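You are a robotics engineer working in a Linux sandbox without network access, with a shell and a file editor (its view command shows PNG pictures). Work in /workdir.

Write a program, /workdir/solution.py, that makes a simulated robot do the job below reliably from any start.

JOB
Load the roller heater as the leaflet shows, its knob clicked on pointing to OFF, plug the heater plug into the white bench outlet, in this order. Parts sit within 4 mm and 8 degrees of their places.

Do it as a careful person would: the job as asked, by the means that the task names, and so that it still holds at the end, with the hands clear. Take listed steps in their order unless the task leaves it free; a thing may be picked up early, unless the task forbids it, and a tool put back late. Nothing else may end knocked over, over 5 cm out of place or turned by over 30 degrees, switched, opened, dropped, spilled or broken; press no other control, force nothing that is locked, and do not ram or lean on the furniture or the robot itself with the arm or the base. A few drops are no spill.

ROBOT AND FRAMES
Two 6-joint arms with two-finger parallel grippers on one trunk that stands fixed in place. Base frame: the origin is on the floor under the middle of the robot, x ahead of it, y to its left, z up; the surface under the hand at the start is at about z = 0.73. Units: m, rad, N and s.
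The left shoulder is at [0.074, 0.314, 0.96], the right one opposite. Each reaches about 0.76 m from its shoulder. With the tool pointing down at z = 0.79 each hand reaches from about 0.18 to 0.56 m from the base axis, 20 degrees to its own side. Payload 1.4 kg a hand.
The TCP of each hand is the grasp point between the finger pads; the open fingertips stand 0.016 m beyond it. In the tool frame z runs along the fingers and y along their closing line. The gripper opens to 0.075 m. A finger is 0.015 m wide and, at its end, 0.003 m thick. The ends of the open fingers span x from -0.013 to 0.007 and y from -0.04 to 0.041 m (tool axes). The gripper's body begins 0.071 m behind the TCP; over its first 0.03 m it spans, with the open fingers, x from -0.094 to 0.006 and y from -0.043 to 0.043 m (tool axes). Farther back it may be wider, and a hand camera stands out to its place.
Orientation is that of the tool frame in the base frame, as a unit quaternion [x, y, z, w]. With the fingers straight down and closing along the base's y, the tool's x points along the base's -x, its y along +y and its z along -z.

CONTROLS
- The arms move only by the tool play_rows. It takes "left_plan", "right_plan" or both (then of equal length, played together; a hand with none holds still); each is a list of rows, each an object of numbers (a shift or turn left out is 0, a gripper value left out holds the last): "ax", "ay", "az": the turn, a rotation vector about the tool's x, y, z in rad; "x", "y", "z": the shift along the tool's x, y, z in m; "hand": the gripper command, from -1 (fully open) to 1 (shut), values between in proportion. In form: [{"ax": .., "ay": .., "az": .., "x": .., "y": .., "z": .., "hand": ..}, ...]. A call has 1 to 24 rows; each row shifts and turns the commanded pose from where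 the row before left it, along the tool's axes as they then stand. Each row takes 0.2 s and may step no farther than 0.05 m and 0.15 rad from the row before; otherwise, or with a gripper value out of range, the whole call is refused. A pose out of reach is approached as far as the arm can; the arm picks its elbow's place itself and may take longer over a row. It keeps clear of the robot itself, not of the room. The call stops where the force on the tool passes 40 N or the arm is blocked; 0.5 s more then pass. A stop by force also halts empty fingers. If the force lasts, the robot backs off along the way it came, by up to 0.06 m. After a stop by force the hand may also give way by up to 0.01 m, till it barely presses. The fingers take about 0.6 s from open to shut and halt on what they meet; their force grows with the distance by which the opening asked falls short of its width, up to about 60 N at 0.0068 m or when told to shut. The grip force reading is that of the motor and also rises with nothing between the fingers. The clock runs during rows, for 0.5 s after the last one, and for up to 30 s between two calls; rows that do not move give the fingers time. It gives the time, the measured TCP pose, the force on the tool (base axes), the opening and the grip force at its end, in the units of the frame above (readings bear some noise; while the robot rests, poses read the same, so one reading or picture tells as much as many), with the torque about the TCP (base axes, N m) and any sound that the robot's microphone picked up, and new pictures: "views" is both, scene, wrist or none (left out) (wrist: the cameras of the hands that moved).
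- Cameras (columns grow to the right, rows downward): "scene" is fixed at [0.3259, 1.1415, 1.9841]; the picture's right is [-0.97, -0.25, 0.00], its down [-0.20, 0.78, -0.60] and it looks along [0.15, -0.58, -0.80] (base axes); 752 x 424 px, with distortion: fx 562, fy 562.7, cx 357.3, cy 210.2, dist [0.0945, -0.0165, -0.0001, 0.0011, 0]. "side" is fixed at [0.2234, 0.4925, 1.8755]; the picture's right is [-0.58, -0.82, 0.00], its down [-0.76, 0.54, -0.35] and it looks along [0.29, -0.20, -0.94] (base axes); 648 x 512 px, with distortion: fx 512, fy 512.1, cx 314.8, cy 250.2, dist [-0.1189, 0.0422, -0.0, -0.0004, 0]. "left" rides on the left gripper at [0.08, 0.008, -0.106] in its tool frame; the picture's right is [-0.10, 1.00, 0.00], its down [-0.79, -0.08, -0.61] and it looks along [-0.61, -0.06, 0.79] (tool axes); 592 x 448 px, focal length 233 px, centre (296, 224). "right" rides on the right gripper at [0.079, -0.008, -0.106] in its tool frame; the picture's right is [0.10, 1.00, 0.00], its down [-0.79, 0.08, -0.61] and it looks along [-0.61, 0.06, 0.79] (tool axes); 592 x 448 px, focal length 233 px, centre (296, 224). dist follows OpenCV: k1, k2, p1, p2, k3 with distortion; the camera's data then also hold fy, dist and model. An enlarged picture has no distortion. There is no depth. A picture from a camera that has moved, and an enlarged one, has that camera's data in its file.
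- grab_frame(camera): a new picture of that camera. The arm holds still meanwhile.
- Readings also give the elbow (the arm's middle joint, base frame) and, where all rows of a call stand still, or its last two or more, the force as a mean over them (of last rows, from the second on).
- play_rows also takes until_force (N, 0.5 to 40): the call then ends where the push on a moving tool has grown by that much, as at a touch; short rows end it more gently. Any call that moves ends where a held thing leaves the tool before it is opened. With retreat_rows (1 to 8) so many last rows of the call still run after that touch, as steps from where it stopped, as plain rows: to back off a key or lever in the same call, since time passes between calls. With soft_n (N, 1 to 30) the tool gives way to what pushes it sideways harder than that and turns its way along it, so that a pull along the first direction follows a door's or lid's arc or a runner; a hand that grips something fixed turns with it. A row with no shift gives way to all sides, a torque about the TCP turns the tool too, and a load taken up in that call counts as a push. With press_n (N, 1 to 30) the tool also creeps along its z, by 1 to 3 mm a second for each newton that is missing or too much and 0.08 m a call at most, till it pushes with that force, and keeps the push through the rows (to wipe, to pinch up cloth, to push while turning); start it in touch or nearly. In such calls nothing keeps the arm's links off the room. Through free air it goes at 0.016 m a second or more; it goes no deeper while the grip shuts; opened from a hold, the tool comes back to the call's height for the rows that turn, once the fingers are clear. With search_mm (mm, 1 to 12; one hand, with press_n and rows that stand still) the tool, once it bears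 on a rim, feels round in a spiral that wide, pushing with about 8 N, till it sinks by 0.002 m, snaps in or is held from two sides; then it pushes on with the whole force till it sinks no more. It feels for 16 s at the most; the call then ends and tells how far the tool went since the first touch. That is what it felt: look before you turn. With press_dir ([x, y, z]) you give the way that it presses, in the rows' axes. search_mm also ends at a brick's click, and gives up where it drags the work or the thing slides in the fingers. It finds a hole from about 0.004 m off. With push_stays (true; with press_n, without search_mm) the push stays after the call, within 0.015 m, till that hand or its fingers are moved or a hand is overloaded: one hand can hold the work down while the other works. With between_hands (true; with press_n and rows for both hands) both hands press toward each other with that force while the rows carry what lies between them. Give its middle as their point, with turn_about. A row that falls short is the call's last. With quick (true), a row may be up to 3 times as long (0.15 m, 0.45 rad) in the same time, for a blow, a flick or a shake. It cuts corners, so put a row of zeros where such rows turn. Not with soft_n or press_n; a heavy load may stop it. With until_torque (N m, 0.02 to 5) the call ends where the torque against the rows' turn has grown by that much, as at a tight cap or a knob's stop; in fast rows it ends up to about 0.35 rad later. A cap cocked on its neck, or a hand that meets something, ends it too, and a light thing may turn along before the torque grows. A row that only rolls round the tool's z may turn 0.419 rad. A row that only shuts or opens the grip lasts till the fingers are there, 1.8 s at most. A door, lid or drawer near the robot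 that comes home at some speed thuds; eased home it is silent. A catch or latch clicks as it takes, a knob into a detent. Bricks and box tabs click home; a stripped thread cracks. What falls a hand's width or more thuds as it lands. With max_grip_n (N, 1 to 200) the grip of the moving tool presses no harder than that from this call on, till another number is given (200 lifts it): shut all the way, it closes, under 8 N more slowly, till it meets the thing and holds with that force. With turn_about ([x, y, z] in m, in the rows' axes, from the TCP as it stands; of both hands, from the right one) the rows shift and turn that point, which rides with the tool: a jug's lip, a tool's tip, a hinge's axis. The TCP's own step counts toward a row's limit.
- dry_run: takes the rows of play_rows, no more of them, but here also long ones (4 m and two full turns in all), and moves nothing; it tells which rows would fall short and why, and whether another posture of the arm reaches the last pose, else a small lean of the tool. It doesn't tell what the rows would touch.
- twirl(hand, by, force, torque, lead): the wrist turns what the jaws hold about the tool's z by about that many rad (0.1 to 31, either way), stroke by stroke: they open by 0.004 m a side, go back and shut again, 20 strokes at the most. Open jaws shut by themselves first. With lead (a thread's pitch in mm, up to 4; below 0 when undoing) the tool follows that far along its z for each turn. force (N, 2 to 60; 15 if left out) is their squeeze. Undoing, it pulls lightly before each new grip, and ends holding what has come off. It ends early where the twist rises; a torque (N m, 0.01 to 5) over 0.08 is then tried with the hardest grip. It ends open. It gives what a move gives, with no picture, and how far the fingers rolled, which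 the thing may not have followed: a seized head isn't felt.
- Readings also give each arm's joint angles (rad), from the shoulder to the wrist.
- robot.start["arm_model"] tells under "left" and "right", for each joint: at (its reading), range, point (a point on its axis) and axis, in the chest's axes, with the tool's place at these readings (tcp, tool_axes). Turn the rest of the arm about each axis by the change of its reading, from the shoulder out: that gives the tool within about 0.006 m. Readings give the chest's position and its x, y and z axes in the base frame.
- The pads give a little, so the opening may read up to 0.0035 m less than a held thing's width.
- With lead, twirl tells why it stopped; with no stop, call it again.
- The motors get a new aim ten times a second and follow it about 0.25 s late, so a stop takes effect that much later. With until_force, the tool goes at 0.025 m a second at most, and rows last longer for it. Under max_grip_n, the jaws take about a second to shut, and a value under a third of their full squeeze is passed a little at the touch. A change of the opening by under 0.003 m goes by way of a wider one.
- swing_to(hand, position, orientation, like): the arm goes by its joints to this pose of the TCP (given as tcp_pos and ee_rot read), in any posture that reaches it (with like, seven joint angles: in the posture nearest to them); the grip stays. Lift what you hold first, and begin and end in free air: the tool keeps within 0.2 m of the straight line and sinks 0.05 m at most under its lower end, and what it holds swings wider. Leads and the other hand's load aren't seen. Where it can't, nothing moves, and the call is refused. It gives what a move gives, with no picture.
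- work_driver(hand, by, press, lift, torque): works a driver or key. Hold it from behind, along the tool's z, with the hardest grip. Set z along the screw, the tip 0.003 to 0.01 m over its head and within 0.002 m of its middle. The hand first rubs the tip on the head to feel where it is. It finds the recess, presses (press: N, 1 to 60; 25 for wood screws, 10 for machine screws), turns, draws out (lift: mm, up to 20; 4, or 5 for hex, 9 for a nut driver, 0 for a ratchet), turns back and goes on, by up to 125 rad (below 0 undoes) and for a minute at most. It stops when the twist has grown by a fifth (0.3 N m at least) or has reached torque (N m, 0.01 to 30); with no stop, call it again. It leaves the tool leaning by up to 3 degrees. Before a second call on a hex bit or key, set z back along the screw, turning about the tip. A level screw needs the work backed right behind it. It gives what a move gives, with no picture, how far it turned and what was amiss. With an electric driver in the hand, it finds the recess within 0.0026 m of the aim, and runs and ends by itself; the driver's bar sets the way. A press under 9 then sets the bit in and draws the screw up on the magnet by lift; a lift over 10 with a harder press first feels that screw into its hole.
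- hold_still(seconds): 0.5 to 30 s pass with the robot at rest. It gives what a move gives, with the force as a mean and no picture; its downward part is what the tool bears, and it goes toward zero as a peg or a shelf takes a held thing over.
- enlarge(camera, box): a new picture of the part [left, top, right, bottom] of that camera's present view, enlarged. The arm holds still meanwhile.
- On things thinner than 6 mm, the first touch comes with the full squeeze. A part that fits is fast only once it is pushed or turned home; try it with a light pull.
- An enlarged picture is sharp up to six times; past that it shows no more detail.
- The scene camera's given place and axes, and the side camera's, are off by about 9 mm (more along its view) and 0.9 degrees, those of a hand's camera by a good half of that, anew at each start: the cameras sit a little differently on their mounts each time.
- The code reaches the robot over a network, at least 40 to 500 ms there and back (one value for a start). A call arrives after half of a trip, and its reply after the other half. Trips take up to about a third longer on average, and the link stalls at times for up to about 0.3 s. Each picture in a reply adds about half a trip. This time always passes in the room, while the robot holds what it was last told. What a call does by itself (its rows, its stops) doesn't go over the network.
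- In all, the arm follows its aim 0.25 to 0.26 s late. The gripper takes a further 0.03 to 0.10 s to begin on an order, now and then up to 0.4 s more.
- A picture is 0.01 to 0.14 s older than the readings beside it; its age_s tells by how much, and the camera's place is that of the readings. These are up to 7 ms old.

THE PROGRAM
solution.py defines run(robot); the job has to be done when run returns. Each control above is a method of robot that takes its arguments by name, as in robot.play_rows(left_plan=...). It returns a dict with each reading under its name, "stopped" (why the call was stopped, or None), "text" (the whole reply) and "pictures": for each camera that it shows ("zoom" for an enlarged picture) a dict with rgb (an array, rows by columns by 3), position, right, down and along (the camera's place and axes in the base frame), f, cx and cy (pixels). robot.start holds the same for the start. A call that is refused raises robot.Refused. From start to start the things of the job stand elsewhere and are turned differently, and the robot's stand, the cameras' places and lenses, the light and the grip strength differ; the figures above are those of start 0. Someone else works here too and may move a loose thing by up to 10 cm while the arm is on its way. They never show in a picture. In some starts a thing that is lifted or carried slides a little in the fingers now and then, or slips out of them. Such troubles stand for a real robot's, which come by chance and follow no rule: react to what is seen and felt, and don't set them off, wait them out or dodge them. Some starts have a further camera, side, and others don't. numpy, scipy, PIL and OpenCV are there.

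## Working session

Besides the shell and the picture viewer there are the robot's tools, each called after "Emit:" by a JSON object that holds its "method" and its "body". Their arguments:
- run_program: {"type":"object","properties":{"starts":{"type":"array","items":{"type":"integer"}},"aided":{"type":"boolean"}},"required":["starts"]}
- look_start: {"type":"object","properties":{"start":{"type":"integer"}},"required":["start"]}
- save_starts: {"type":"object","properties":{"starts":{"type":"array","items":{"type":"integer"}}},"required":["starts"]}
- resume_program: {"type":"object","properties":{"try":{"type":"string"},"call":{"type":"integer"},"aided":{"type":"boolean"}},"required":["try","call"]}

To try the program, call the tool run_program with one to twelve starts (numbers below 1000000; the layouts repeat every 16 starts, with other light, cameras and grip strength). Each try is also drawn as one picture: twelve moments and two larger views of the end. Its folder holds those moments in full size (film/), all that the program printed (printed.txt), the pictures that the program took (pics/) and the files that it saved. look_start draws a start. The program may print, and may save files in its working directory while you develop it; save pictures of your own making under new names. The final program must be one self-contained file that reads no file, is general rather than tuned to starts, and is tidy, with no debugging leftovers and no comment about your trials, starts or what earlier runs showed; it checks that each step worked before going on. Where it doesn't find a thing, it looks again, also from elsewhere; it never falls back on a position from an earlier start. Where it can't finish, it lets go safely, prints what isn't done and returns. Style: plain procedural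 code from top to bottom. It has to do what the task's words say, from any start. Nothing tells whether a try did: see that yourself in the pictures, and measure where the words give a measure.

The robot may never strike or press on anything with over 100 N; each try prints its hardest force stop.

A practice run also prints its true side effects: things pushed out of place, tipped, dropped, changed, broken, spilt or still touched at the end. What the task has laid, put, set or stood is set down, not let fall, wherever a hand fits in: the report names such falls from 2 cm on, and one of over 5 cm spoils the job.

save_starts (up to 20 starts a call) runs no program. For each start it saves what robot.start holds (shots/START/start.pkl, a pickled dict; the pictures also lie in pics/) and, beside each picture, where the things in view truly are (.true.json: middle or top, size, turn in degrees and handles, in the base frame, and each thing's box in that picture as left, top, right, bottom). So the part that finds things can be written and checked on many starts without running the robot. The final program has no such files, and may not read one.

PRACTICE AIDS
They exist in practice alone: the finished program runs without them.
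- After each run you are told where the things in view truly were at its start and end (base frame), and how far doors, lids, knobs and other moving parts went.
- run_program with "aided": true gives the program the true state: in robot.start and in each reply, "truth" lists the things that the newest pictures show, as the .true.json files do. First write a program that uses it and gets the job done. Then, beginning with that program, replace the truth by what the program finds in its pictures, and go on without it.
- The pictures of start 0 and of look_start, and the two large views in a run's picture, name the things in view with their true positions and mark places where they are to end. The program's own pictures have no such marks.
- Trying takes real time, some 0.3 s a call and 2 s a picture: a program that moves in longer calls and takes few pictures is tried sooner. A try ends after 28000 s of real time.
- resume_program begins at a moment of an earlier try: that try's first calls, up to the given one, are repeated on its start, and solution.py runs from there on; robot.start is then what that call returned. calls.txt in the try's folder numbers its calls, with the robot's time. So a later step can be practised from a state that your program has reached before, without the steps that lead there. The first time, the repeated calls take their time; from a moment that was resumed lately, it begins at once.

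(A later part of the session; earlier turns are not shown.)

```bash
cd /workdir && cat src/20_arm.py src/44_things.py src/55_plan.py
```

```text
# ---------------------------------------------------------------- the arms' kinematics

SHOULDER = {"left": np.array([0.06, 0.3, 0.96]), "right": np.array([0.06, -0.3, 0.96])}
SHOULDER_OUT, UPPER_ARM, FOREARM, FOREARM_BEND, WRIST_LINK = 0.02, 0.264, 0.25224, 0.2402, 0.074
STRAIGHT_ELBOW = np.pi - FOREARM_BEND
TOOL_LENGTH, TOOL_SIDE = 0.1663, 0.044
JOINT_LOW = np.array([-1.45, -1.40, 0.25, -1.45, -1.45, -1.96])
JOINT_HIGH = np.array([1.45, 1.95, 2.75, 1.45, 1.45, 1.96])
LINK_WEIGHTS = np.array([11.8, 9.8, 4.4, 3.9, 6.9])


def chain(hand, joints):
    """The tool's pose and the torque of gravity about each joint, for one or many sets of joint angles."""
    swing, lift, elbow, nod, side, roll = (joints[..., k, None] for k in range(6))
    out = np.cos(swing) * [1, 0, 0] + np.sin(swing) * [0, 1, 0]
    across = np.cos(swing) * [0, 1, 0] - np.sin(swing) * [1, 0, 0]
    fore = elbow - lift - np.pi / 2
    wrist = np.cos(fore - nod) * out + np.sin(fore - nod) * UP
    normal = np.sin(fore - nod) * out - np.cos(fore - nod) * UP
    z = np.cos(side) * wrist + np.sin(side) * across
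    sideways = np.cos(side) * across - np.sin(side) * wrist
    x = np.cos(roll) * normal + np.sin(roll) * sideways
    y = np.cos(roll) * sideways - np.sin(roll) * normal
    at_lift = SHOULDER[hand] + SHOULDER_OUT * out
    at_elbow = at_lift + UPPER_ARM * (np.sin(lift) * out + np.cos(lift) * UP)
    at_nod = at_elbow + FOREARM * (np.cos(fore + FOREARM_BEND) * out + np.sin(fore + FOREARM_BEND) * UP)
    at_side = at_nod + WRIST_LINK * wrist
    tcp = at_side + TOOL_LENGTH * z + TOOL_SIDE * x
    pose = np.zeros(joints.shape[:-1] + (4, 4))
    pose[..., :3, :] = np.stack([x, y, z, tcp], -1)
    pose[..., 3, 3] = 1
    centres = [(at_lift + at_elbow) / 2, (at_elbow + at_nod) / 2, (at_nod + at_side) / 2, at_side + 0.04 * z,
               at_side + 0.07 * z]
    hinges = [(at_lift, across), (at_elbow, -across), (at_nod, across), (at_side, -normal), (at_side, z)]
    torques = np.zeros(joints.shape)
    for k, (place, axis) in enumerate(hinges):
        lever = sum(weight * (centre - place) for weight, centre in zip(LINK_WEIGHTS[k:], centres[k:]))
        torques[..., k + 1] = lever[..., 0] * axis[..., 1] - lever[..., 1] * axis[..., 0]
    return pose, torques


def joints_for(hand, pose):
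    """Joint angles for one or many tool poses; beyond reach, those of the stretched arm."""
    x, z = pose[..., :3, 0], pose[..., :3, 2]
    wrist = pose[..., :3, 3] - TOOL_LENGTH * z - TOOL_SIDE * x - SHOULDER[hand]
    swing = np.arctan2(wrist[..., 1], wrist[..., 0])
    x_out, z_out = (v[..., 0] * np.cos(swing) + v[..., 1] * np.sin(swing) for v in (x, z))
    x_across, z_across = (v[..., 1] * np.cos(swing) - v[..., 0] * np.sin(swing) for v in (x, z))
    side = np.arcsin(np.clip(z_across, -1, 1))
    slope = np.arctan2(z[..., 2], z_out)
    roll = np.arctan2(x_across / np.maximum(np.cos(side), 1e-6), x_out * np.sin(slope) - x[..., 2] * np.cos(slope))
    out = np.hypot(wrist[..., 0], wrist[..., 1]) - SHOULDER_OUT - WRIST_LINK * np.cos(slope)
    height = wrist[..., 2] - WRIST_LINK * np.sin(slope)
    span = np.clip(np.hypot(out, height), 0.02, UPPER_ARM + FOREARM - 1e-9)
    lift = np.pi / 2 - np.arctan2(height, out) - np.arccos(
        (UPPER_ARM ** 2 + span ** 2 - FOREARM ** 2) / (2 * UPPER_ARM * span))
    elbow = np.arccos((UPPER_ARM ** 2 + FOREARM ** 2 - span ** 2) / (2 * UPPER_ARM * FOREARM)) - FOREARM_BEND
    return np.stack([swing, lift, elbow, wrapped(elbow - lift - np.pi / 2 - slope), side, roll], -1)


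def joint_errors(hand, joints, errors):
    """True less read joint angles: a fixed offset and a sag under the arm's own weight."""
    return errors[:6] + errors[6:12] * chain(hand, joints)[1]


def trunk_pose(errors):
    """How the trunk truly stands: a little lower than read, and leaning."""
    chest = pose_at(SHOULDER["left"][2] * UP)
    return nudged(chest, np.r_[0, 0, errors[18:21], 0]) @ inverse(chest)


def true_pose(hand, read, errors=None):
    errors = ARMS[hand]["errors"] if errors is None else errors
    joints = joints_for(hand, read)
    return trunk_pose(errors) @ chain(hand, joints + joint_errors(hand, joints, errors))[0]


def true_joints(hand, pose):
    return joints_for(hand, inverse(trunk_pose(ARMS[hand]["errors"])) @ pose)


def read_joints(hand, pose):
    """What the joints read when the tool truly has this pose."""
    joints = true_joints(hand, pose)
    return joints - joint_errors(hand, joints, ARMS[hand]["errors"])


def joint_room(hand, pose):
    """How far the joint nearest to its limit is from it; below zero out of reach or too near the robot's body."""
    joints = read_joints(hand, pose)
    camera = carried(chain(hand, joints)[0], ARMS[hand]["mount"][:3, 3])
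    room = np.minimum(np.minimum(joints - JOINT_LOW, JOINT_HIGH - joints).min(-1),
                      15 * (camera[..., 0] - np.where(camera[..., 2] < 0.88, 0.194, 0.162)))
    return np.where(true_joints(hand, pose)[..., 2] > STRAIGHT_ELBOW - 0.01, -1.0, room)


def tool_of(hand):
    """The tool's true pose now."""
    return true_pose(hand, ARMS[hand]["read"])


def azimuth(hand, place):
    return np.arctan2(place[1] - SHOULDER[hand][1], place[0] - SHOULDER[hand][0])


# ---------------------------------------------------------------- the list of things
# A thing has a kind, a pose, a state ("loose", "held" or "placed") and the quality of its last sighting.

def blocks_of(thing):
    kind, pose = thing["kind"], thing["pose"]
    if kind == "cover":
        return [block(pose, COVER[0], COVER[1], 0, pose[2, 3] + 2 * COVER[2]),
                block(pose, HANDLE[0], HANDLE[1], 0, pose[2, 3] + HANDLE_Z + HANDLE[2])]
    if kind == "outlet":
        return [block(pose, 0, 0, OUTLET_BASE, pose[2, 3] - 0.008), block(pose, OUTLET_PLATE, OUTLET_PLATE, 0, pose[2, 3])]
    radius, (low, high) = girth_of(kind), carried(pose, [(0, 0, z) for z in span_of(kind)])
    axis = pose_at((low + high) / 2, np.arctan2(*(high - low)[1::-1]) * UP)
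    top = max(low[2], high[2]) + radius * np.hypot(*pose[:2, 2])
    cord = [block(axis, 0.03, 0, 0.006, BENCH_Z + 0.016, (0.06, 0))] if kind == "plug" and not upright(pose) else []
    return [block(axis, np.hypot(*(high - low)[:2]) / 2, 0, radius, top)] + cord


def girth_of(kind):
    return ROUND[kind][0] if kind in ROUND else {"plug": PLUG[0] + 0.002, "cover": COVER[0], "outlet": OUTLET_BASE}[kind]


def span_of(kind):
    return (0, ROUND[kind][1]) if kind in ROUND else {"plug": (-PIN_LENGTH, 2 * PLUG[2]), "cover": (0, 2 * HANDLE_Z),
                                                     "outlet": (0, 0)}[kind]


def points_of(kind):
    """Points on the outside of a thing, in its frame."""
    if kind == "cover":
        x, y, z = combinations(np.linspace(-1, 1, 11), np.linspace(-1, 1, 15), (0, 2))
        return (np.c_[x, y, z] * COVER)[np.maximum(np.abs(x), np.abs(y)) > 0.99]
    return np.vstack([ring([0, 0, z], girth_of(kind), 10)[:, :3] for z in np.linspace(*span_of(kind), 3)])


def middle_of(thing):
    return carried(thing["pose"], (0, 0, sum(span_of(thing["kind"])) / 2))


def things_of(kind, *states):
    return [thing for thing in WORLD["things"] if thing["kind"] == kind and (not states or thing["state"] in states)]


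def forget(thing):
    WORLD["things"] = [kept for kept in WORLD["things"] if kept is not thing]
    WORLD["lost"] = middle_of(thing)


def note_fall(hand):
    """The hand's load has slipped out: it has to be found again, and so has all that it may have knocked."""
    place = tool_of(hand)[:3, 3]
    for thing in WORLD["things"]:
        near = np.linalg.norm((middle_of(thing) - place)[:2]) < 0.15
        if thing is ARMS[hand]["load"] or near and thing["state"] == "loose" and thing["kind"] in ROUND:
            forget(thing)
    WORLD["lost"], ARMS[hand]["load"] = place, None


def fit_on_bench(view, kind, pose, search=0.004, but=None):
    """Fit a thing that rests on the bench as it does in this pose."""
    turn = 1e-4 if upright(pose) and (kind in ROWS or kind == "pot") else 0.2
    return fit_thing(view, kind, pose, [search, search, 0.002, 0.005, 0.005, turn], search, but, enough=0)


def notice(view):
    """Bring the list of things up to date by a picture."""
    for old in WORLD["things"]:
        old["missed"] += bool(well_seen(view, middle_of(old)) & in_sight(view, middle_of(old)))
    add_sightings(view, [standing_rollers, standing_pots, standing_knobs, lying_plugs, covers, outlets])


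def add_sightings(view, detectors):
    sightings = []
    for detect in detectors:
        for kind, pose in detect(view):
            if distances(pose[None, :3, 3] * [1, 1, 0] + (BENCH_Z + 0.03) * UP, heater_blocks())[0] < 0:
                continue
            thing = {"kind": kind, "pose": pose, "state": "loose"}
            known = next((old for old in WORLD["things"] if overlap(old, thing)), None)
            thing["pose"], share = fit_on_bench(view, kind, pose, 0.012 if kind == "cover" else 0.004, known)
            thing["quality"] = share / np.linalg.norm(middle_of(thing) - view["pose"][:3, 3]) ** 0.5
            if share > 0.55:
                sightings.append(thing)
    for new in sorted(sightings, key=lambda thing: thing["quality"]):
        rivals = [old for old in WORLD["things"] if overlap(old, new)]
        same = [old for old in rivals if old["kind"] == new["kind"]]
        if any(old["state"] != "loose" for old in rivals):
            continue
        if same:
            moved = np.linalg.norm(middle_of(new) - middle_of(same[0])) > 0.01
            same[0].update(new if moved or new["quality"] > same[0]["quality"] else {}, missed=0)
        elif all(new["quality"] > old["quality"] or old["missed"] > 1 for old in rivals):
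            WORLD["things"] = [old for old in WORLD["things"] if not overlap(old, new)] + [dict(new, missed=0)]
    for kind, count in COUNTS.items():
        while len(things_of(kind)) > count:
            forget(max(things_of(kind, "loose"), key=lambda thing: (thing["missed"], -thing["quality"])))


def overlap(one, two):
    apart = np.linalg.norm((middle_of(one) - middle_of(two))[:2])
    return "held" not in (one["state"], two["state"]) and apart < 0.8 * (girth_of(one["kind"]) + girth_of(two["kind"]))


def missing():
    return [kind for kind, count in COUNTS.items() if len(things_of(kind)) < count]


# ---------------------------------------------------------------- choosing grasps
# A table of grasps gives for each: the tool's pose in the thing's frame as it closes ("tool") and once the pads
# have turned the thing square to them ("hold"), the width gripped, the fingers' gap before that, and a dislike.

LEAVING_SLACK = 0.006    # how much wider than a thing the fingers open to let it go


def symmetries_of(kind):
    """Turns about its own axis that leave a thing as good as before."""
    count = 36 if kind in ROWS or kind == "pot" else 2 if kind == "cover" else 1
    return tool_pose((0, 0, 0), np.arange(count) * 2 * np.pi / count, np.pi)


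def grasp_table(contact, heading, pitch, roll, beyond, width, dislike, slack=0.014):
    """Grasps that meet the thing at a point of contact, which lies by beyond past the TCP."""
    heading, pitch, roll = (angle * DEGREE for angle in np.broadcast_arrays(heading, pitch, roll))
    skew = np.abs(roll) < 1
    tool = tool_pose(contact, heading, pitch, roll)
    hold = tool_pose(contact, heading, np.where(skew, np.arctan2(np.sin(pitch) * np.cos(roll), np.cos(pitch)), pitch),
                     roll * ~skew)
    back = -np.reshape(beyond, (-1, 1))
    return {"tool": shifted(tool, back * tool[:, :3, 2]), "hold": shifted(hold, back * hold[:, :3, 2]),
            "width": width + 0 * pitch, "gap": np.minimum(width + slack + 0 * pitch, OPEN_GAP), "dislike": dislike}


def over_floor(floor, pitch, beyond):
    """The height of the point of contact at which the fingertips end at this floor."""
    return floor + (FINGERTIP[2] - beyond) * np.cos(pitch * DEGREE) + FINGERTIP[0] * np.sin(pitch * DEGREE)


def usual_grasps(kind):
    if kind == "cover":
        way, pitch, beyond = combinations((0, 1, 2), np.arange(12, 77, 4), (0.008, 0.011))
        contact = np.c_[0 * way, -0.02 * (way > 1), over_floor(2 * COVER[2] + 0.0035, pitch, beyond)]
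        return grasp_table(contact, 90 * (way > 0), pitch, 0, beyond, np.where(way > 0, 2 * HANDLE[0], 2 * HANDLE[1]),
                           ((pitch - 36) / 16) ** 2 + 100 * beyond + way / 4)
    if kind == "plug":
        heading, lean, beyond, slack = combinations((0, 90, 180, 270), np.arange(25, 56, 5), (0.008, 0.012), (0.014, 0.008))
        return grasp_table((0, 0, 0.0105), heading, 90 + lean, 0, beyond, np.where(heading % 180, 2 * PLUG[0], 2 * PLUG[1]),
                           np.abs(lean - 45) / 20 + 100 * (beyond - 0.008) + 150 * (0.014 - slack), slack)
    radius, height = ROUND[kind]
    if kind == "knob":
        heading, pitch = combinations(np.arange(0, 360, 10), np.arange(0, 56, 5))
        return grasp_table(np.outer(over_floor(0.0045, pitch, 0.009), UP), heading, pitch, 0, 0.009, 2 * radius,
                           np.abs(pitch - 20) / 30)
    pitch, beyond, down = combinations(np.arange(10, 71, 4), (0, 0.005, 0.01), (0.012, 0.006))
    return grasp_table(np.outer(height - down, UP), 0, pitch, 0, beyond, 2 * radius,
                       np.abs(pitch - 34) / 40 + 150 * beyond + 150 * (0.012 - down))


def all_grasps(kind, pose):
    """The usual grasps and more: skew ones for a thing that stands far off, and all round one that has fallen."""
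    tables = [usual_grasps(kind)]
    if kind == "plug":
        heading, pitch, roll = combinations((0, 90, 180, 270), np.arange(45, 136, 15), (0, 180))
        width = np.where(heading % 180, 2 * PLUG[0], 2 * PLUG[1])
        tables.append(grasp_table((0, 0, PLUG[2]), heading, pitch, roll, 0.01, width, 1 + 0 * pitch))
    elif kind in ROWS and upright(pose):
        radius, height = ROUND[kind]
        heading, pitch, roll, down = combinations((0, 5), np.arange(50, 79, 3), (-45, -35, -25, -15, 15, 25, 35, 45), (0.012, 0.018))
        tables.append(grasp_table(np.outer(height - down, UP), heading, pitch, roll, 0.009, 2 * radius, np.abs(roll) / 15,
                                  0.014 + 0.0005 * np.abs(roll)))
    elif kind in ROUND and not upright(pose):
        radius, height = ROUND[kind]
        pitch, roll, beyond = combinations(np.r_[36:64:4, 70:141:10], (0, 180), (0.006, 0.011))
        contact = np.outer(height * np.where(pitch < 65, 0.7, 0.5), UP)
        tables.append(grasp_table(contact, 0, pitch, roll, beyond, 2 * radius, 100 * beyond))
        roll, beyond = combinations((-90, 90), (0.006, 0.011))
        tables.append(grasp_table((0, 0, height / 2), 0, 90, roll, beyond, height, 1 + 100 * beyond))
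    return {name: np.concatenate([table[name] for table in tables]) for name in tables[0]}


def rating(hand, tools, gap, blocks, lift=0.008, least=0.0015):
    """How good tool poses are for coming down to them from lift above: zero at best, minus infinity at worst."""
    result = np.full(tools.shape[:-2], -np.inf)
    tools = tools.reshape(-1, 4, 4)
    joints = true_joints(hand, shifted(tools, lift * UP))
    index = np.flatnonzero(((joints > JOINT_LOW - 0.1) & (joints < JOINT_HIGH + 0.1)).all(1) & (tools[:, 2, 2] < -0.15))
    room = np.minimum(joint_room(hand, tools[index]), joint_room(hand, shifted(tools[index], lift * UP)))
    index, room = index[room > 0], room[room > 0]
    if len(index):
        local = hand_points(hand, gap)
        points, tips = carried(tools[index], local), local[:, 2] > -0.015
        away = distances(points, blocks)
        touching = away.min(1) < least
        away[:, tips] = distances(points[:, tips] + 0.01 * UP, blocks)
        cost = (3 * np.log1p(np.exp(-away / 0.003).sum(1)) + 2 * np.exp(-room / 0.1)
                + 2 * np.exp(-(STRAIGHT_ELBOW - joints[index, 2]) ** 2 / 0.15) + 0.3 * (joints[index, 4:] ** 2).sum(1))
        result.flat[index] = np.where(touching, -np.inf, -cost)
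    return result


def lift_for(kind, pose):
    """From how high above a pose a thing has to come straight down to it."""
    return ENTRY[kind] + 0.016 if upright(pose) and pose[2, 3] > BENCH_Z + 0.015 else 0.008


def ratings_at(hand, thing, pose, grasps, gaps):
    """These grasps of a thing at a pose, in each of its symmetric turns, with their ratings."""
    kind = thing["kind"]
    tools = pose @ symmetries_of(kind)[None] @ grasps[:, None]
    blocks = obstacles(but=thing) + (blocks_of(dict(thing, pose=pose))[:1] if kind == "cover" else [])
    rated = np.full(tools.shape[:2], -np.inf)
    for gap in np.unique(gaps):
        rated[gaps == gap] = rating(hand, tools[gaps == gap], min(gap, OPEN_GAP), blocks, lift_for(kind, pose))
    return tools, rated


def takings(hand, thing, start, table):
    """Those grasps of a table that can take a thing at start, each with its best tool pose and its rating."""
    tools, rated = ratings_at(hand, thing, start, table["tool"], table["gap"])
    table = dict(table, tool=tools[np.arange(len(tools)), rated.argmax(1)], rating=rated.max(1) - table["dislike"])
    return {name: column[np.isfinite(table["rating"])] for name, column in table.items()}


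def best_of(hand, thing, table, goal):
    """The row of these takings that serves best to put the thing at its goal, if it has one."""
    total = table["rating"]
    if not len(total):
        return {"rating": -np.inf}
    if goal is not None:
        total = total + ratings_at(hand, thing, goal, table["hold"], table["width"] + LEAVING_SLACK)[1].max(1)
    return dict({name: column[total.argmax()] for name, column in table.items()}, rating=total.max())


def best_grasp(hand, thing, start, goal=None):
    """The grasp that serves best to take a thing from start to goal. The plug has no goal when it is to be passed on."""
    kind = thing["kind"]
    best = best_of(hand, thing, takings(hand, thing, start, usual_grasps(kind)), goal)
    if best["rating"] > -3 or kind == "plug" and goal is None:
        return best
    return max(best, best_of(hand, thing, takings(hand, thing, start, all_grasps(kind, start)), goal),
               key=lambda grasp: grasp["rating"])
```

```bash
cd /workdir && cat src/25_shapes.py src/45_survey.py; cat harness.py build.py ex/p2.py ex/full.py summ.py
```

```text
# ---------------------------------------------------------------- shapes

# Sections of a finger: height along the tool's z, the x of its back edge, its thickness.
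FINGER = [(0.016, -0.005, 0.003), (-0.003, -0.018, 0.005), (-0.058, -0.07, 0.026)]
FINGERTIP = (0.005, 0.0016, 0.016)

# The heater's frame: on the bench under the middle of the dark plate, x to the back row, y away from the knob.
PLATE_X, PLATE_Y, PLATE_Z = 0.0799, 0.1109, 0.04
BODY_X, BODY_Y, BODY_Z, BAND_Z = 0.092, (-0.188, 0.122), 0.0362, 0.0216
WELL, WELL_RADIUS = (0.045, -0.151), 0.0205
SHAFT, SHAFT_TOP = (-0.045, -0.151), 0.048
PEG_TOP = 0.0895
LEAFLET = (0.08, 0.23, 0, BENCH_Z + 0.3, (0.29, 0.2))    # the room that is kept free for its stand
ROWS = {"large": {"x": 0.049, "count": 4, "pitch": 0.055, "peg": 0.0115, "tip": 0.0089},
        "medium": {"x": -0.005, "count": 4, "pitch": 0.055, "peg": 0.0085, "tip": 0.006},
        "small": {"x": -0.052, "count": 5, "pitch": 0.043, "peg": 0.006, "tip": 0.0035}}
PEGS = [(kind, row["x"], (k - (row["count"] - 1) / 2) * row["pitch"])
        for kind, row in ROWS.items() for k in range(row["count"])]
# Where the foot of each part comes to rest, and how far above that it first meets the heater.
SEAT_Z = {"large": 0.042, "medium": 0.042, "small": 0.042, "knob": BODY_Z, "pot": BAND_Z, "cover": BODY_Z}
ENTRY = {"large": 0.0475, "medium": 0.0475, "small": 0.0475, "knob": 0.012, "pot": 0.015, "cover": 0.068,
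         "plug": 0.021}


def heater_edges(eye):
    plate = rectangle(-PLATE_X, PLATE_X, -PLATE_Y, PLATE_Y, PLATE_Z, 0.006, (24, 16), 1)
    plate[facing(plate, eye), 2] = BODY_Z
    body = rectangle(-BODY_X, BODY_X, *BODY_Y, BODY_Z, 0.015, (28, 16), -1)
    body[facing(body, eye), 2] = BAND_Z
    rows = [plate, body, ring([*WELL, BODY_Z], WELL_RADIUS, 16, 1)]
    for kind, x, y in PEGS:
        rows += [flanks(x, y, ROWS[kind]["peg"], PLATE_Z + 0.012, PEG_TOP - 0.008, eye, 4),
                 ring([x, y, PEG_TOP], ROWS[kind]["tip"], 10)]
    rows = np.vstack(rows)
    pegs = [(x, y, ROWS[kind]["peg"], PLATE_Z, PEG_TOP) for kind, x, y in PEGS]
    return rows[~behind_posts(rows[:, :3], eye, pegs)]


# Round things, each in a frame at the middle of its foot: radius and height.
ROUND = {"large": (0.0187, 0.062), "medium": (0.0148, 0.062), "small": (0.0118, 0.062),
         "pot": (0.02, 0.044), "knob": (0.015, 0.018)}
POINTER = (0.001, 0.014, 0.0015)


def round_edges(kind, eye):
    radius, height = ROUND[kind]
    top, foot = ring([0, 0, height - 0.0007], radius - 0.0001, 28), ring([0, 0, 0.0003], radius - 0.0001, 28)
    rows = [top[facing(top, eye) == (eye[2] < height)], foot[facing(foot, eye) == (eye[2] > 0)]]
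    if kind in ROWS:
        rows.append(flanks(0, 0, radius - 0.0011, 0.008, height - 0.008, eye, 12))
    else:
        rows.append(flanks(0, 0, radius, 0.002, height - 0.002, eye, 8))
    if eye[2] > height + 0.01:
        if kind == "knob":
            rows.append(rectangle(*POINTER[:2], -POINTER[2], POINTER[2], height, 0.0005, (2, 10), -1))
        else:
            rows.append(ring([0, 0, height], 0.0166, 32, -1) if kind == "pot" else ring([0, 0, height], 0.004, 10, -1))
    return np.vstack(rows)


# The cover's frame is at the middle of its foot, with y along the handle: half sizes of the box and the handle.
COVER, HANDLE = (0.0838, 0.1146, 0.0402), (0.0075, 0.0348, 0.009)
HANDLE_Z = 2 * COVER[2] + HANDLE[2]


def cover_edges(eye):
    return np.vstack([box_outline((0, 0, COVER[2]), COVER, 0.0045, eye, (16, 20, 8)),
                      box_outline((0, 0, HANDLE_Z), HANDLE, 0.003, eye, (4, 14, 4))])


# The frames of the outlet and the plug meet when it is plugged in: z out of the outlet, x toward the round pin.
OUTLET_Z, OUTLET_PLATE, OUTLET_BASE, OUTLET_RING = 0.036, 0.04, 0.06, 0.025
ROUND_PIN, BLADES = (0.0079, 0.0), [(-0.004, -0.00635), (-0.004, 0.00635)]
PLUG = (0.0138, 0.0128, 0.01485)    # half sizes of the body
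PIN_LENGTH, BLADE_LENGTH = 0.021, 0.0162


def outlet_edges(eye):
    return np.vstack([ring([0, 0, 0], OUTLET_RING, 32, 1), ring([*ROUND_PIN, 0], 0.0028, 12, 1),
                      box_outline((0, 0, -0.004), (OUTLET_PLATE, OUTLET_PLATE, 0.004), 0.002, eye, (10, 10, 1))] +
                     [rectangle(x - 0.0038, x + 0.0038, y - 0.0013, y + 0.0013, 0, 0.0002, (1, 5), 1)
                      for x, y in BLADES])


def plug_body_edges(eye):
    return box_outline((0, 0, PLUG[2]), PLUG, 0.0035, eye, (10, 10, 10), 1)


def behind_plug(rows, eye):
    sight = np.linspace(0.0005, 0.06, 40)[:, None, None] * unit(eye - rows[:, :3]) + rows[:, :3]
    return (np.abs(sight - (0, 0, PLUG[2])) < PLUG).all(2).any(0)


def filled_outlet_edges(eye):
    rows = outlet_edges(eye)
    return rows[~behind_plug(rows, eye)]


def plug_edges(eye):
    pins = np.vstack([flanks(*ROUND_PIN, 0.00235, 0.002 - PIN_LENGTH, -0.001, eye, 8)] +
                     [box_outline((*blade, -BLADE_LENGTH / 2), (0.0032, 0.0007, BLADE_LENGTH / 2), 0.0002, eye, (2, 0, 4))
                      for blade in BLADES])
    return np.vstack([plug_body_edges(eye), pins[~behind_plug(pins, eye)]])


LEAN = 9 * DEGREE    # a round thing that is let go leaning so far rights itself
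COUNTS = {"large": 4, "medium": 4, "small": 5, "pot": 1, "knob": 1, "cover": 1, "outlet": 1, "plug": 1}


def resting_poses(kind):
    """The ways in which a thing can rest on the bench, with its middle over the origin; the usual way first."""
    on_its_side = pose_at(turn=(0, -np.pi / 2, 0))
    if kind == "plug":
        return [shifted(on_its_side @ pose_at((0, 0, -PLUG[2]), k * np.pi / 2 * UP), PLUG[k % 2] * UP) for k in range(4)]
    if kind == "cover":
        return [pose_at()]
    radius, height = ROUND[kind]
    leaning = pose_at(radius * np.sin(LEAN) * UP, (0, LEAN, 0))
    return [pose_at(), leaning, shifted(on_its_side, (height / 2, 0, radius))]


def model_of(kind):
    return {"cover": cover_edges, "outlet": outlet_edges, "plug": plug_edges}.get(
        kind, lambda eye: round_edges(kind, eye))


def viewpoint(hand, target, swing, slant, distance, roll=0.0):
    """A tool pose in reach whose camera sees the target above the fingers, by slant off straight down.

    Swing turns the line of sight away from the one that leads out from the shoulder.
    """
    heading = azimuth(hand, target) + swing
    for more in np.arange(0, 50, 4) * DEGREE:
        sight = tool_pose((0, 0, 0), heading, slant + max(more - 12 * DEGREE, 0))[:3, 2]
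        pose = tool_pose((0, 0, 0), heading, slant + more - 18 * DEGREE, roll)
        for extra in (0, 0.03, 0.06):
            trial = shifted(pose, target - (distance + extra) * sight - carried(pose, ARMS[hand]["mount"][:3, 3]))
            if joint_room(hand, trial) > 0.04 and clearance(trial, hand_points(hand, OPEN_GAP), obstacles()) > 0.022:
                return trial
    return None


def look_from(robot, hand, target, swing, slant, distance, roll=0.0, radius=None):
    """Take the hand to a viewpoint and give its picture, or None."""
    pose = viewpoint(hand, np.asarray(target, float), swing * DEGREE, slant * DEGREE, distance, roll * DEGREE)
    if pose is None or not park(robot, other(hand)) or not travel(robot, hand, pose):
        return None
    return look(robot, hand, target if radius else None, radius)


def calibrate_fingers(robot, hand):
    """Find the fingertips against the wall, which tells how the camera sits on its mount."""
    side = 1 if hand == "left" else -1
    for heading, pitch in ((-15, 70), (0, 62), (-35, 75), (25, 66), (0, 85)):
        goal = tool_pose((0.48, 0.2 * side, 1.05), heading * side * DEGREE, pitch * DEGREE)
        if travel(robot, hand, goal, OPEN_GAP):
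            tips = fingertips_in(look(robot, hand, tool_of(hand)[:3, 3], 0.06), ARMS[hand]["gap"])
            if tips is not None:
                ARMS[hand]["fingertips"].append(tips)
                adjust_calibration(2)
                return True
    return False


def find_heater(robot):
    """Look over the bench with the left hand till the heater is found."""
    for x, y, slant in ((0.55, 0.3, 30), (0.55, 0.1, 35), (0.55, 0.5, 35), (0.65, 0.3, 45), (0.4, 0.3, 20)):
        view = look_from(robot, "left", (x, y, BENCH_Z), 0, slant, 0.38)
        rough = None if view is None else heater_roughly(view)
        if rough is not None:
            WORLD["heater"] = rough
            if sight_heater(view, coarse=True) is not None:
                adjust_calibration()
                return True
    return False


def calibrate_arm(robot, hand, looks, needed):
    """Look at the heater from several sides and solve for the arm's errors. Gives the pictures."""
    views, unused = [], []
    sightings = ARMS[hand]["sightings"]
    for swing, slant, distance, roll in looks:
        if len(sightings) >= needed:
            break
        middle = carried(WORLD["heater"], (0, -0.03, PLATE_Z))
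        view = look_from(robot, hand, middle, swing, slant, distance, roll, 0.14 if hand == "right" else None)
        if view is None:
            continue
        views.append(view)
        if (len(sightings) < 3 or sight_heater(view) is None) and sight_heater(view, coarse=True) is None:
            unused.append(view)
            continue
        adjust_calibration(2)
        unused = [old for old in unused if sight_heater(recalibrated(old), coarse=True) is None]
    adjust_calibration(2)
    return views


HEATER_LOOKS = {"left": [(25, 30, 0.3, 0), (50, 35, 0.26, -10), (20, 55, 0.24, 25), (0, 25, 0.22, 0),
                         (-20, 55, 0.24, -25), (-50, 35, 0.26, 10), (-20, 35, 0.42, -20), (0, 65, 0.3, 0),
                         (30, 45, 0.34, 15), (-30, 45, 0.3, 0), (0, 40, 0.28, 20)],
                "right": [(0, 45, 0.42, 0), (25, 50, 0.36, 10), (0, 62, 0.32, 30), (-25, 55, 0.36, -15),
                          (10, 70, 0.42, 0), (-12, 48, 0.38, 15), (15, 58, 0.34, -20), (0, 52, 0.3, 0)]}
BENCH_LOOKS = {"left": [(0.68, 0.7, 48, 0.26), (0.46, 0.66, 15, 0.33), (0.46, 0.45, 15, 0.3), (0.34, 0.33, 8, 0.3),
                        (0.8, 0.33, 55, 0.24), (0.79, 0.08, 55, 0.24), (0.38, 0.08, 10, 0.33)],
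               "right": [(0.33, 0.02, 10, 0.33), (0.66, -0.02, 45, 0.26), (0.7, -0.22, 45, 0.26), (0.42, -0.22, 8, 0.33)]}


def survey(robot):
    """Calibrate both arms and find everything on the bench. Tells whether that worked."""
    if not (park(robot, "left") and calibrate_fingers(robot, "right") and park(robot, "right")
            and calibrate_fingers(robot, "left") and find_heater(robot)):
        return False
    views = []
    for hand in ARMS:
        views += calibrate_arm(robot, hand, HEATER_LOOKS[hand], 9 if hand == "left" else 5)
        views += [look_from(robot, hand, (x, y, BENCH_Z + 0.03), 0, slant, distance)
                  for x, y, slant, distance in BENCH_LOOKS[hand]]
    for view in filter(None, views):
        notice(recalibrated(view))
    dump("survey", views=views)  #DBG
    if min(len(arm["sightings"]) for arm in ARMS.values()) < 3:
        return False
    WORLD["lost"] = None
    search(robot)
    dump("world")  #DBG
    return True


def search(robot):
    """Look for what is missing: first near where it was lost, then all over the bench from several sides."""
    near = WORLD["lost"]
    looks = [(hand, (x, y), swing, slant + more, distance) for swing, more in ((25, 5), (-25, 5), (0, -8))
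             for hand in ARMS for x, y, slant, distance in BENCH_LOOKS[hand][::-1]]
    if near is not None:
        hand = "left" if near[1] > -0.05 else "right"
        looks = [(hand, near[:2], swing, 25, 0.28) for swing in (0, 40, -40)] + looks
    for hand, place, swing, slant, distance in looks:
        if not missing():
            break
        note("search", missing(), hand, place, swing)  #DBG
        WORLD["unexplored"] = UNEXPLORED
        view = look_from(robot, hand, (*place, BENCH_Z + 0.03), swing, slant, distance)
        if view is not None:
            notice(view)
            if missing() and (near is not None or swing <= 0):
                add_sightings(view, [fallen_rollers])
            dump("search", view=view)  #DBG
    WORLD.update(unexplored=[], lost=None)
    return not missing()


# ---- development harness
import pickle as _pk, time as _time
np.set_printoptions(precision=2, suppress=True, linewidth=200)
_LOG = {"t": 0.0, "n": 0, "truth": None}
def note(*a):
    with open("log.txt", "a") as f:
        print("%6.1f #%d c%.0f" % (_LOG["t"], _LOG["n"], _time.process_time()), *[round(float(x), 4) if isinstance(x, (float, np.floating)) else x for x in a], file=f)
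def _light(x):
    if isinstance(x, dict): return {k: (np.round(v).astype(np.uint8) if k == "image" else _light(v)) for k, v in x.items()}
    if isinstance(x, list): return [_light(v) for v in x]
    return x
def dump(tag, **data):
    data = _light(data); data.update(ARMS=ARMS, WORLD=WORLD, truth=_LOG["truth"], n=_LOG["n"])
    _pk.dump(data, open("d%04d_%s.pkl" % (_LOG["n"], tag), "wb"))
class _Spy:
    def __init__(self, robot): self._r = robot; self.start = robot.start; self.Refused = robot.Refused
    def __getattr__(self, name):
        f = getattr(self._r, name)
        def call(**k):
            r = f(**k); _LOG["n"] += 1; _LOG["t"] = r.get("time_s", _LOG["t"]); _LOG["truth"] = r.get("truth", _LOG["truth"]); _LOG["reply"] = r
            extra = [l for l in r["text"].split("\n") if not l.startswith(("left_", "right_", "time_s", "chest", "left joints", "right joints")) and l.strip() and "stops so far" not in l]
            if name not in ("grab_frame", "enlarge") and extra: note("  text:", " | ".join(extra)[:330])
            return r
        return call
"""build.py EXPERIMENT.py [STATE.pkl]  -> solution.py for practice;  build.py final -> the clean program"""
import sys,glob,re,pickle,base64,zlib
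src=''.join(open(f).read() for f in sorted(glob.glob('/workdir/src/*.py')))
if sys.argv[1]=='final':
    out=''.join(l for l in src.splitlines(True) if '#DBG' not in l).rstrip()+'\n'
else:
    out=src.replace('def run(robot):','def run_job(robot):')+open('/workdir/harness.py').read()
    if len(sys.argv)>2:
        d=pickle.load(open(sys.argv[2],'rb'));d={k:d[k] for k in('ARMS','WORLD','n')}
        out+='import base64,zlib\n_S=_pk.loads(zlib.decompress(base64.b64decode(%r)))\n'%base64.b64encode(zlib.compress(pickle.dumps(d)))
        out+='def restore():\n    ARMS.update(_S["ARMS"]);WORLD.update(_S["WORLD"]);_LOG["n"]=_S["n"]\n'
    out+=open(sys.argv[1]).read()+'''
def run(robot):
    import traceback
    try: experiment(_Spy(robot))
    except Exception: note(traceback.format_exc()); print(traceback.format_exc()[-600:])
    note("end")
'''
compile(out,'solution.py','exec');open('/workdir/solution.py','w').write(out)
def experiment(robot):
    begin(robot.start)
    note("survey", survey(robot), missing())
    fetch_from_behind(robot);dump("state")
    for part in [("knob", *SHAFT), ("pot", *WELL), ("cover", 0, 0)]:
        note("PART",part[0],load_part(robot,*part));dump("state")
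    note("PLUG",plug_in(robot))
    for hand in ARMS:
        put_away(robot, hand);park(robot, hand)
def experiment(robot):
    run_job(robot)

"""summ.py RUN_GLOB : short account of runs"""
import sys,glob,re,collections
for r in sorted(glob.glob('runs/'+sys.argv[1]+'*')):
    try: L=open(r+'/log.txt').read().splitlines()
    except OSError: continue
    sh=collections.defaultdict(list);odd=[];cnt=collections.Counter();kind='';sit=0
    for l in L:
        w=l.split()
        if len(w)<4 or not w[1].startswith('#'): odd.append(l[:150]);continue
        k=w[3];cnt[k]+=1;nums=[float(x) for x in re.findall(r'-?\d+\.?\d*(?:e-?\d+)?',' '.join(w[4:]))]
        if k in('hover','load','heater','sits','over','outlet','plugged'): sh[k].append(nums[0])
        if k=='approach': kind=w[5]
        bad=(k in('lost','no','refused','astray','crept','search') or k=='text:' and 'changed by as much' not in l or k=='relay' and nums[:1]<[-3] or k=='approach' and ('inf' in l or nums[3]<-3)
           or k=='hover' and (nums[0]<.6 or max(map(abs,nums[1:]))>6) or k=='load' and (nums[0]<.6 and kind!='cover' or max(map(abs,nums[1:4]))>4 or max(map(abs,nums[4:7]))>90) or k=='heater' and nums[0]<.5
           or k=='sits' and (nums[0]<.6 or max(map(abs,nums[1:4]))>2.3) or k=='lower' and nums[3]-1e3*nums[0]>6 or k=='tool_for' and 'inf' in l or k=='grip' and abs(nums[0]-nums[1])>2.5
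           or k in('pushed','plugged') or k=='feel' and 'f' in sys.argv[2:])
        if bad: odd.append(w[0]+' '+w[1]+' '+kind+': '+re.sub(r'\s+',' ',' '.join(w[3:]))[:130])
    print('==',r,L[-1].split()[:3],{k:(len(v),round(min(v),2)) for k,v in sh.items()},'relays',cnt['relay'],'feel',cnt['feel'])
    last=None
    for o in odd:
        key=o.split(':',1)[-1][:12]
        if key!=last or 'all' in sys.argv: print('  ',o)
        last=key
```

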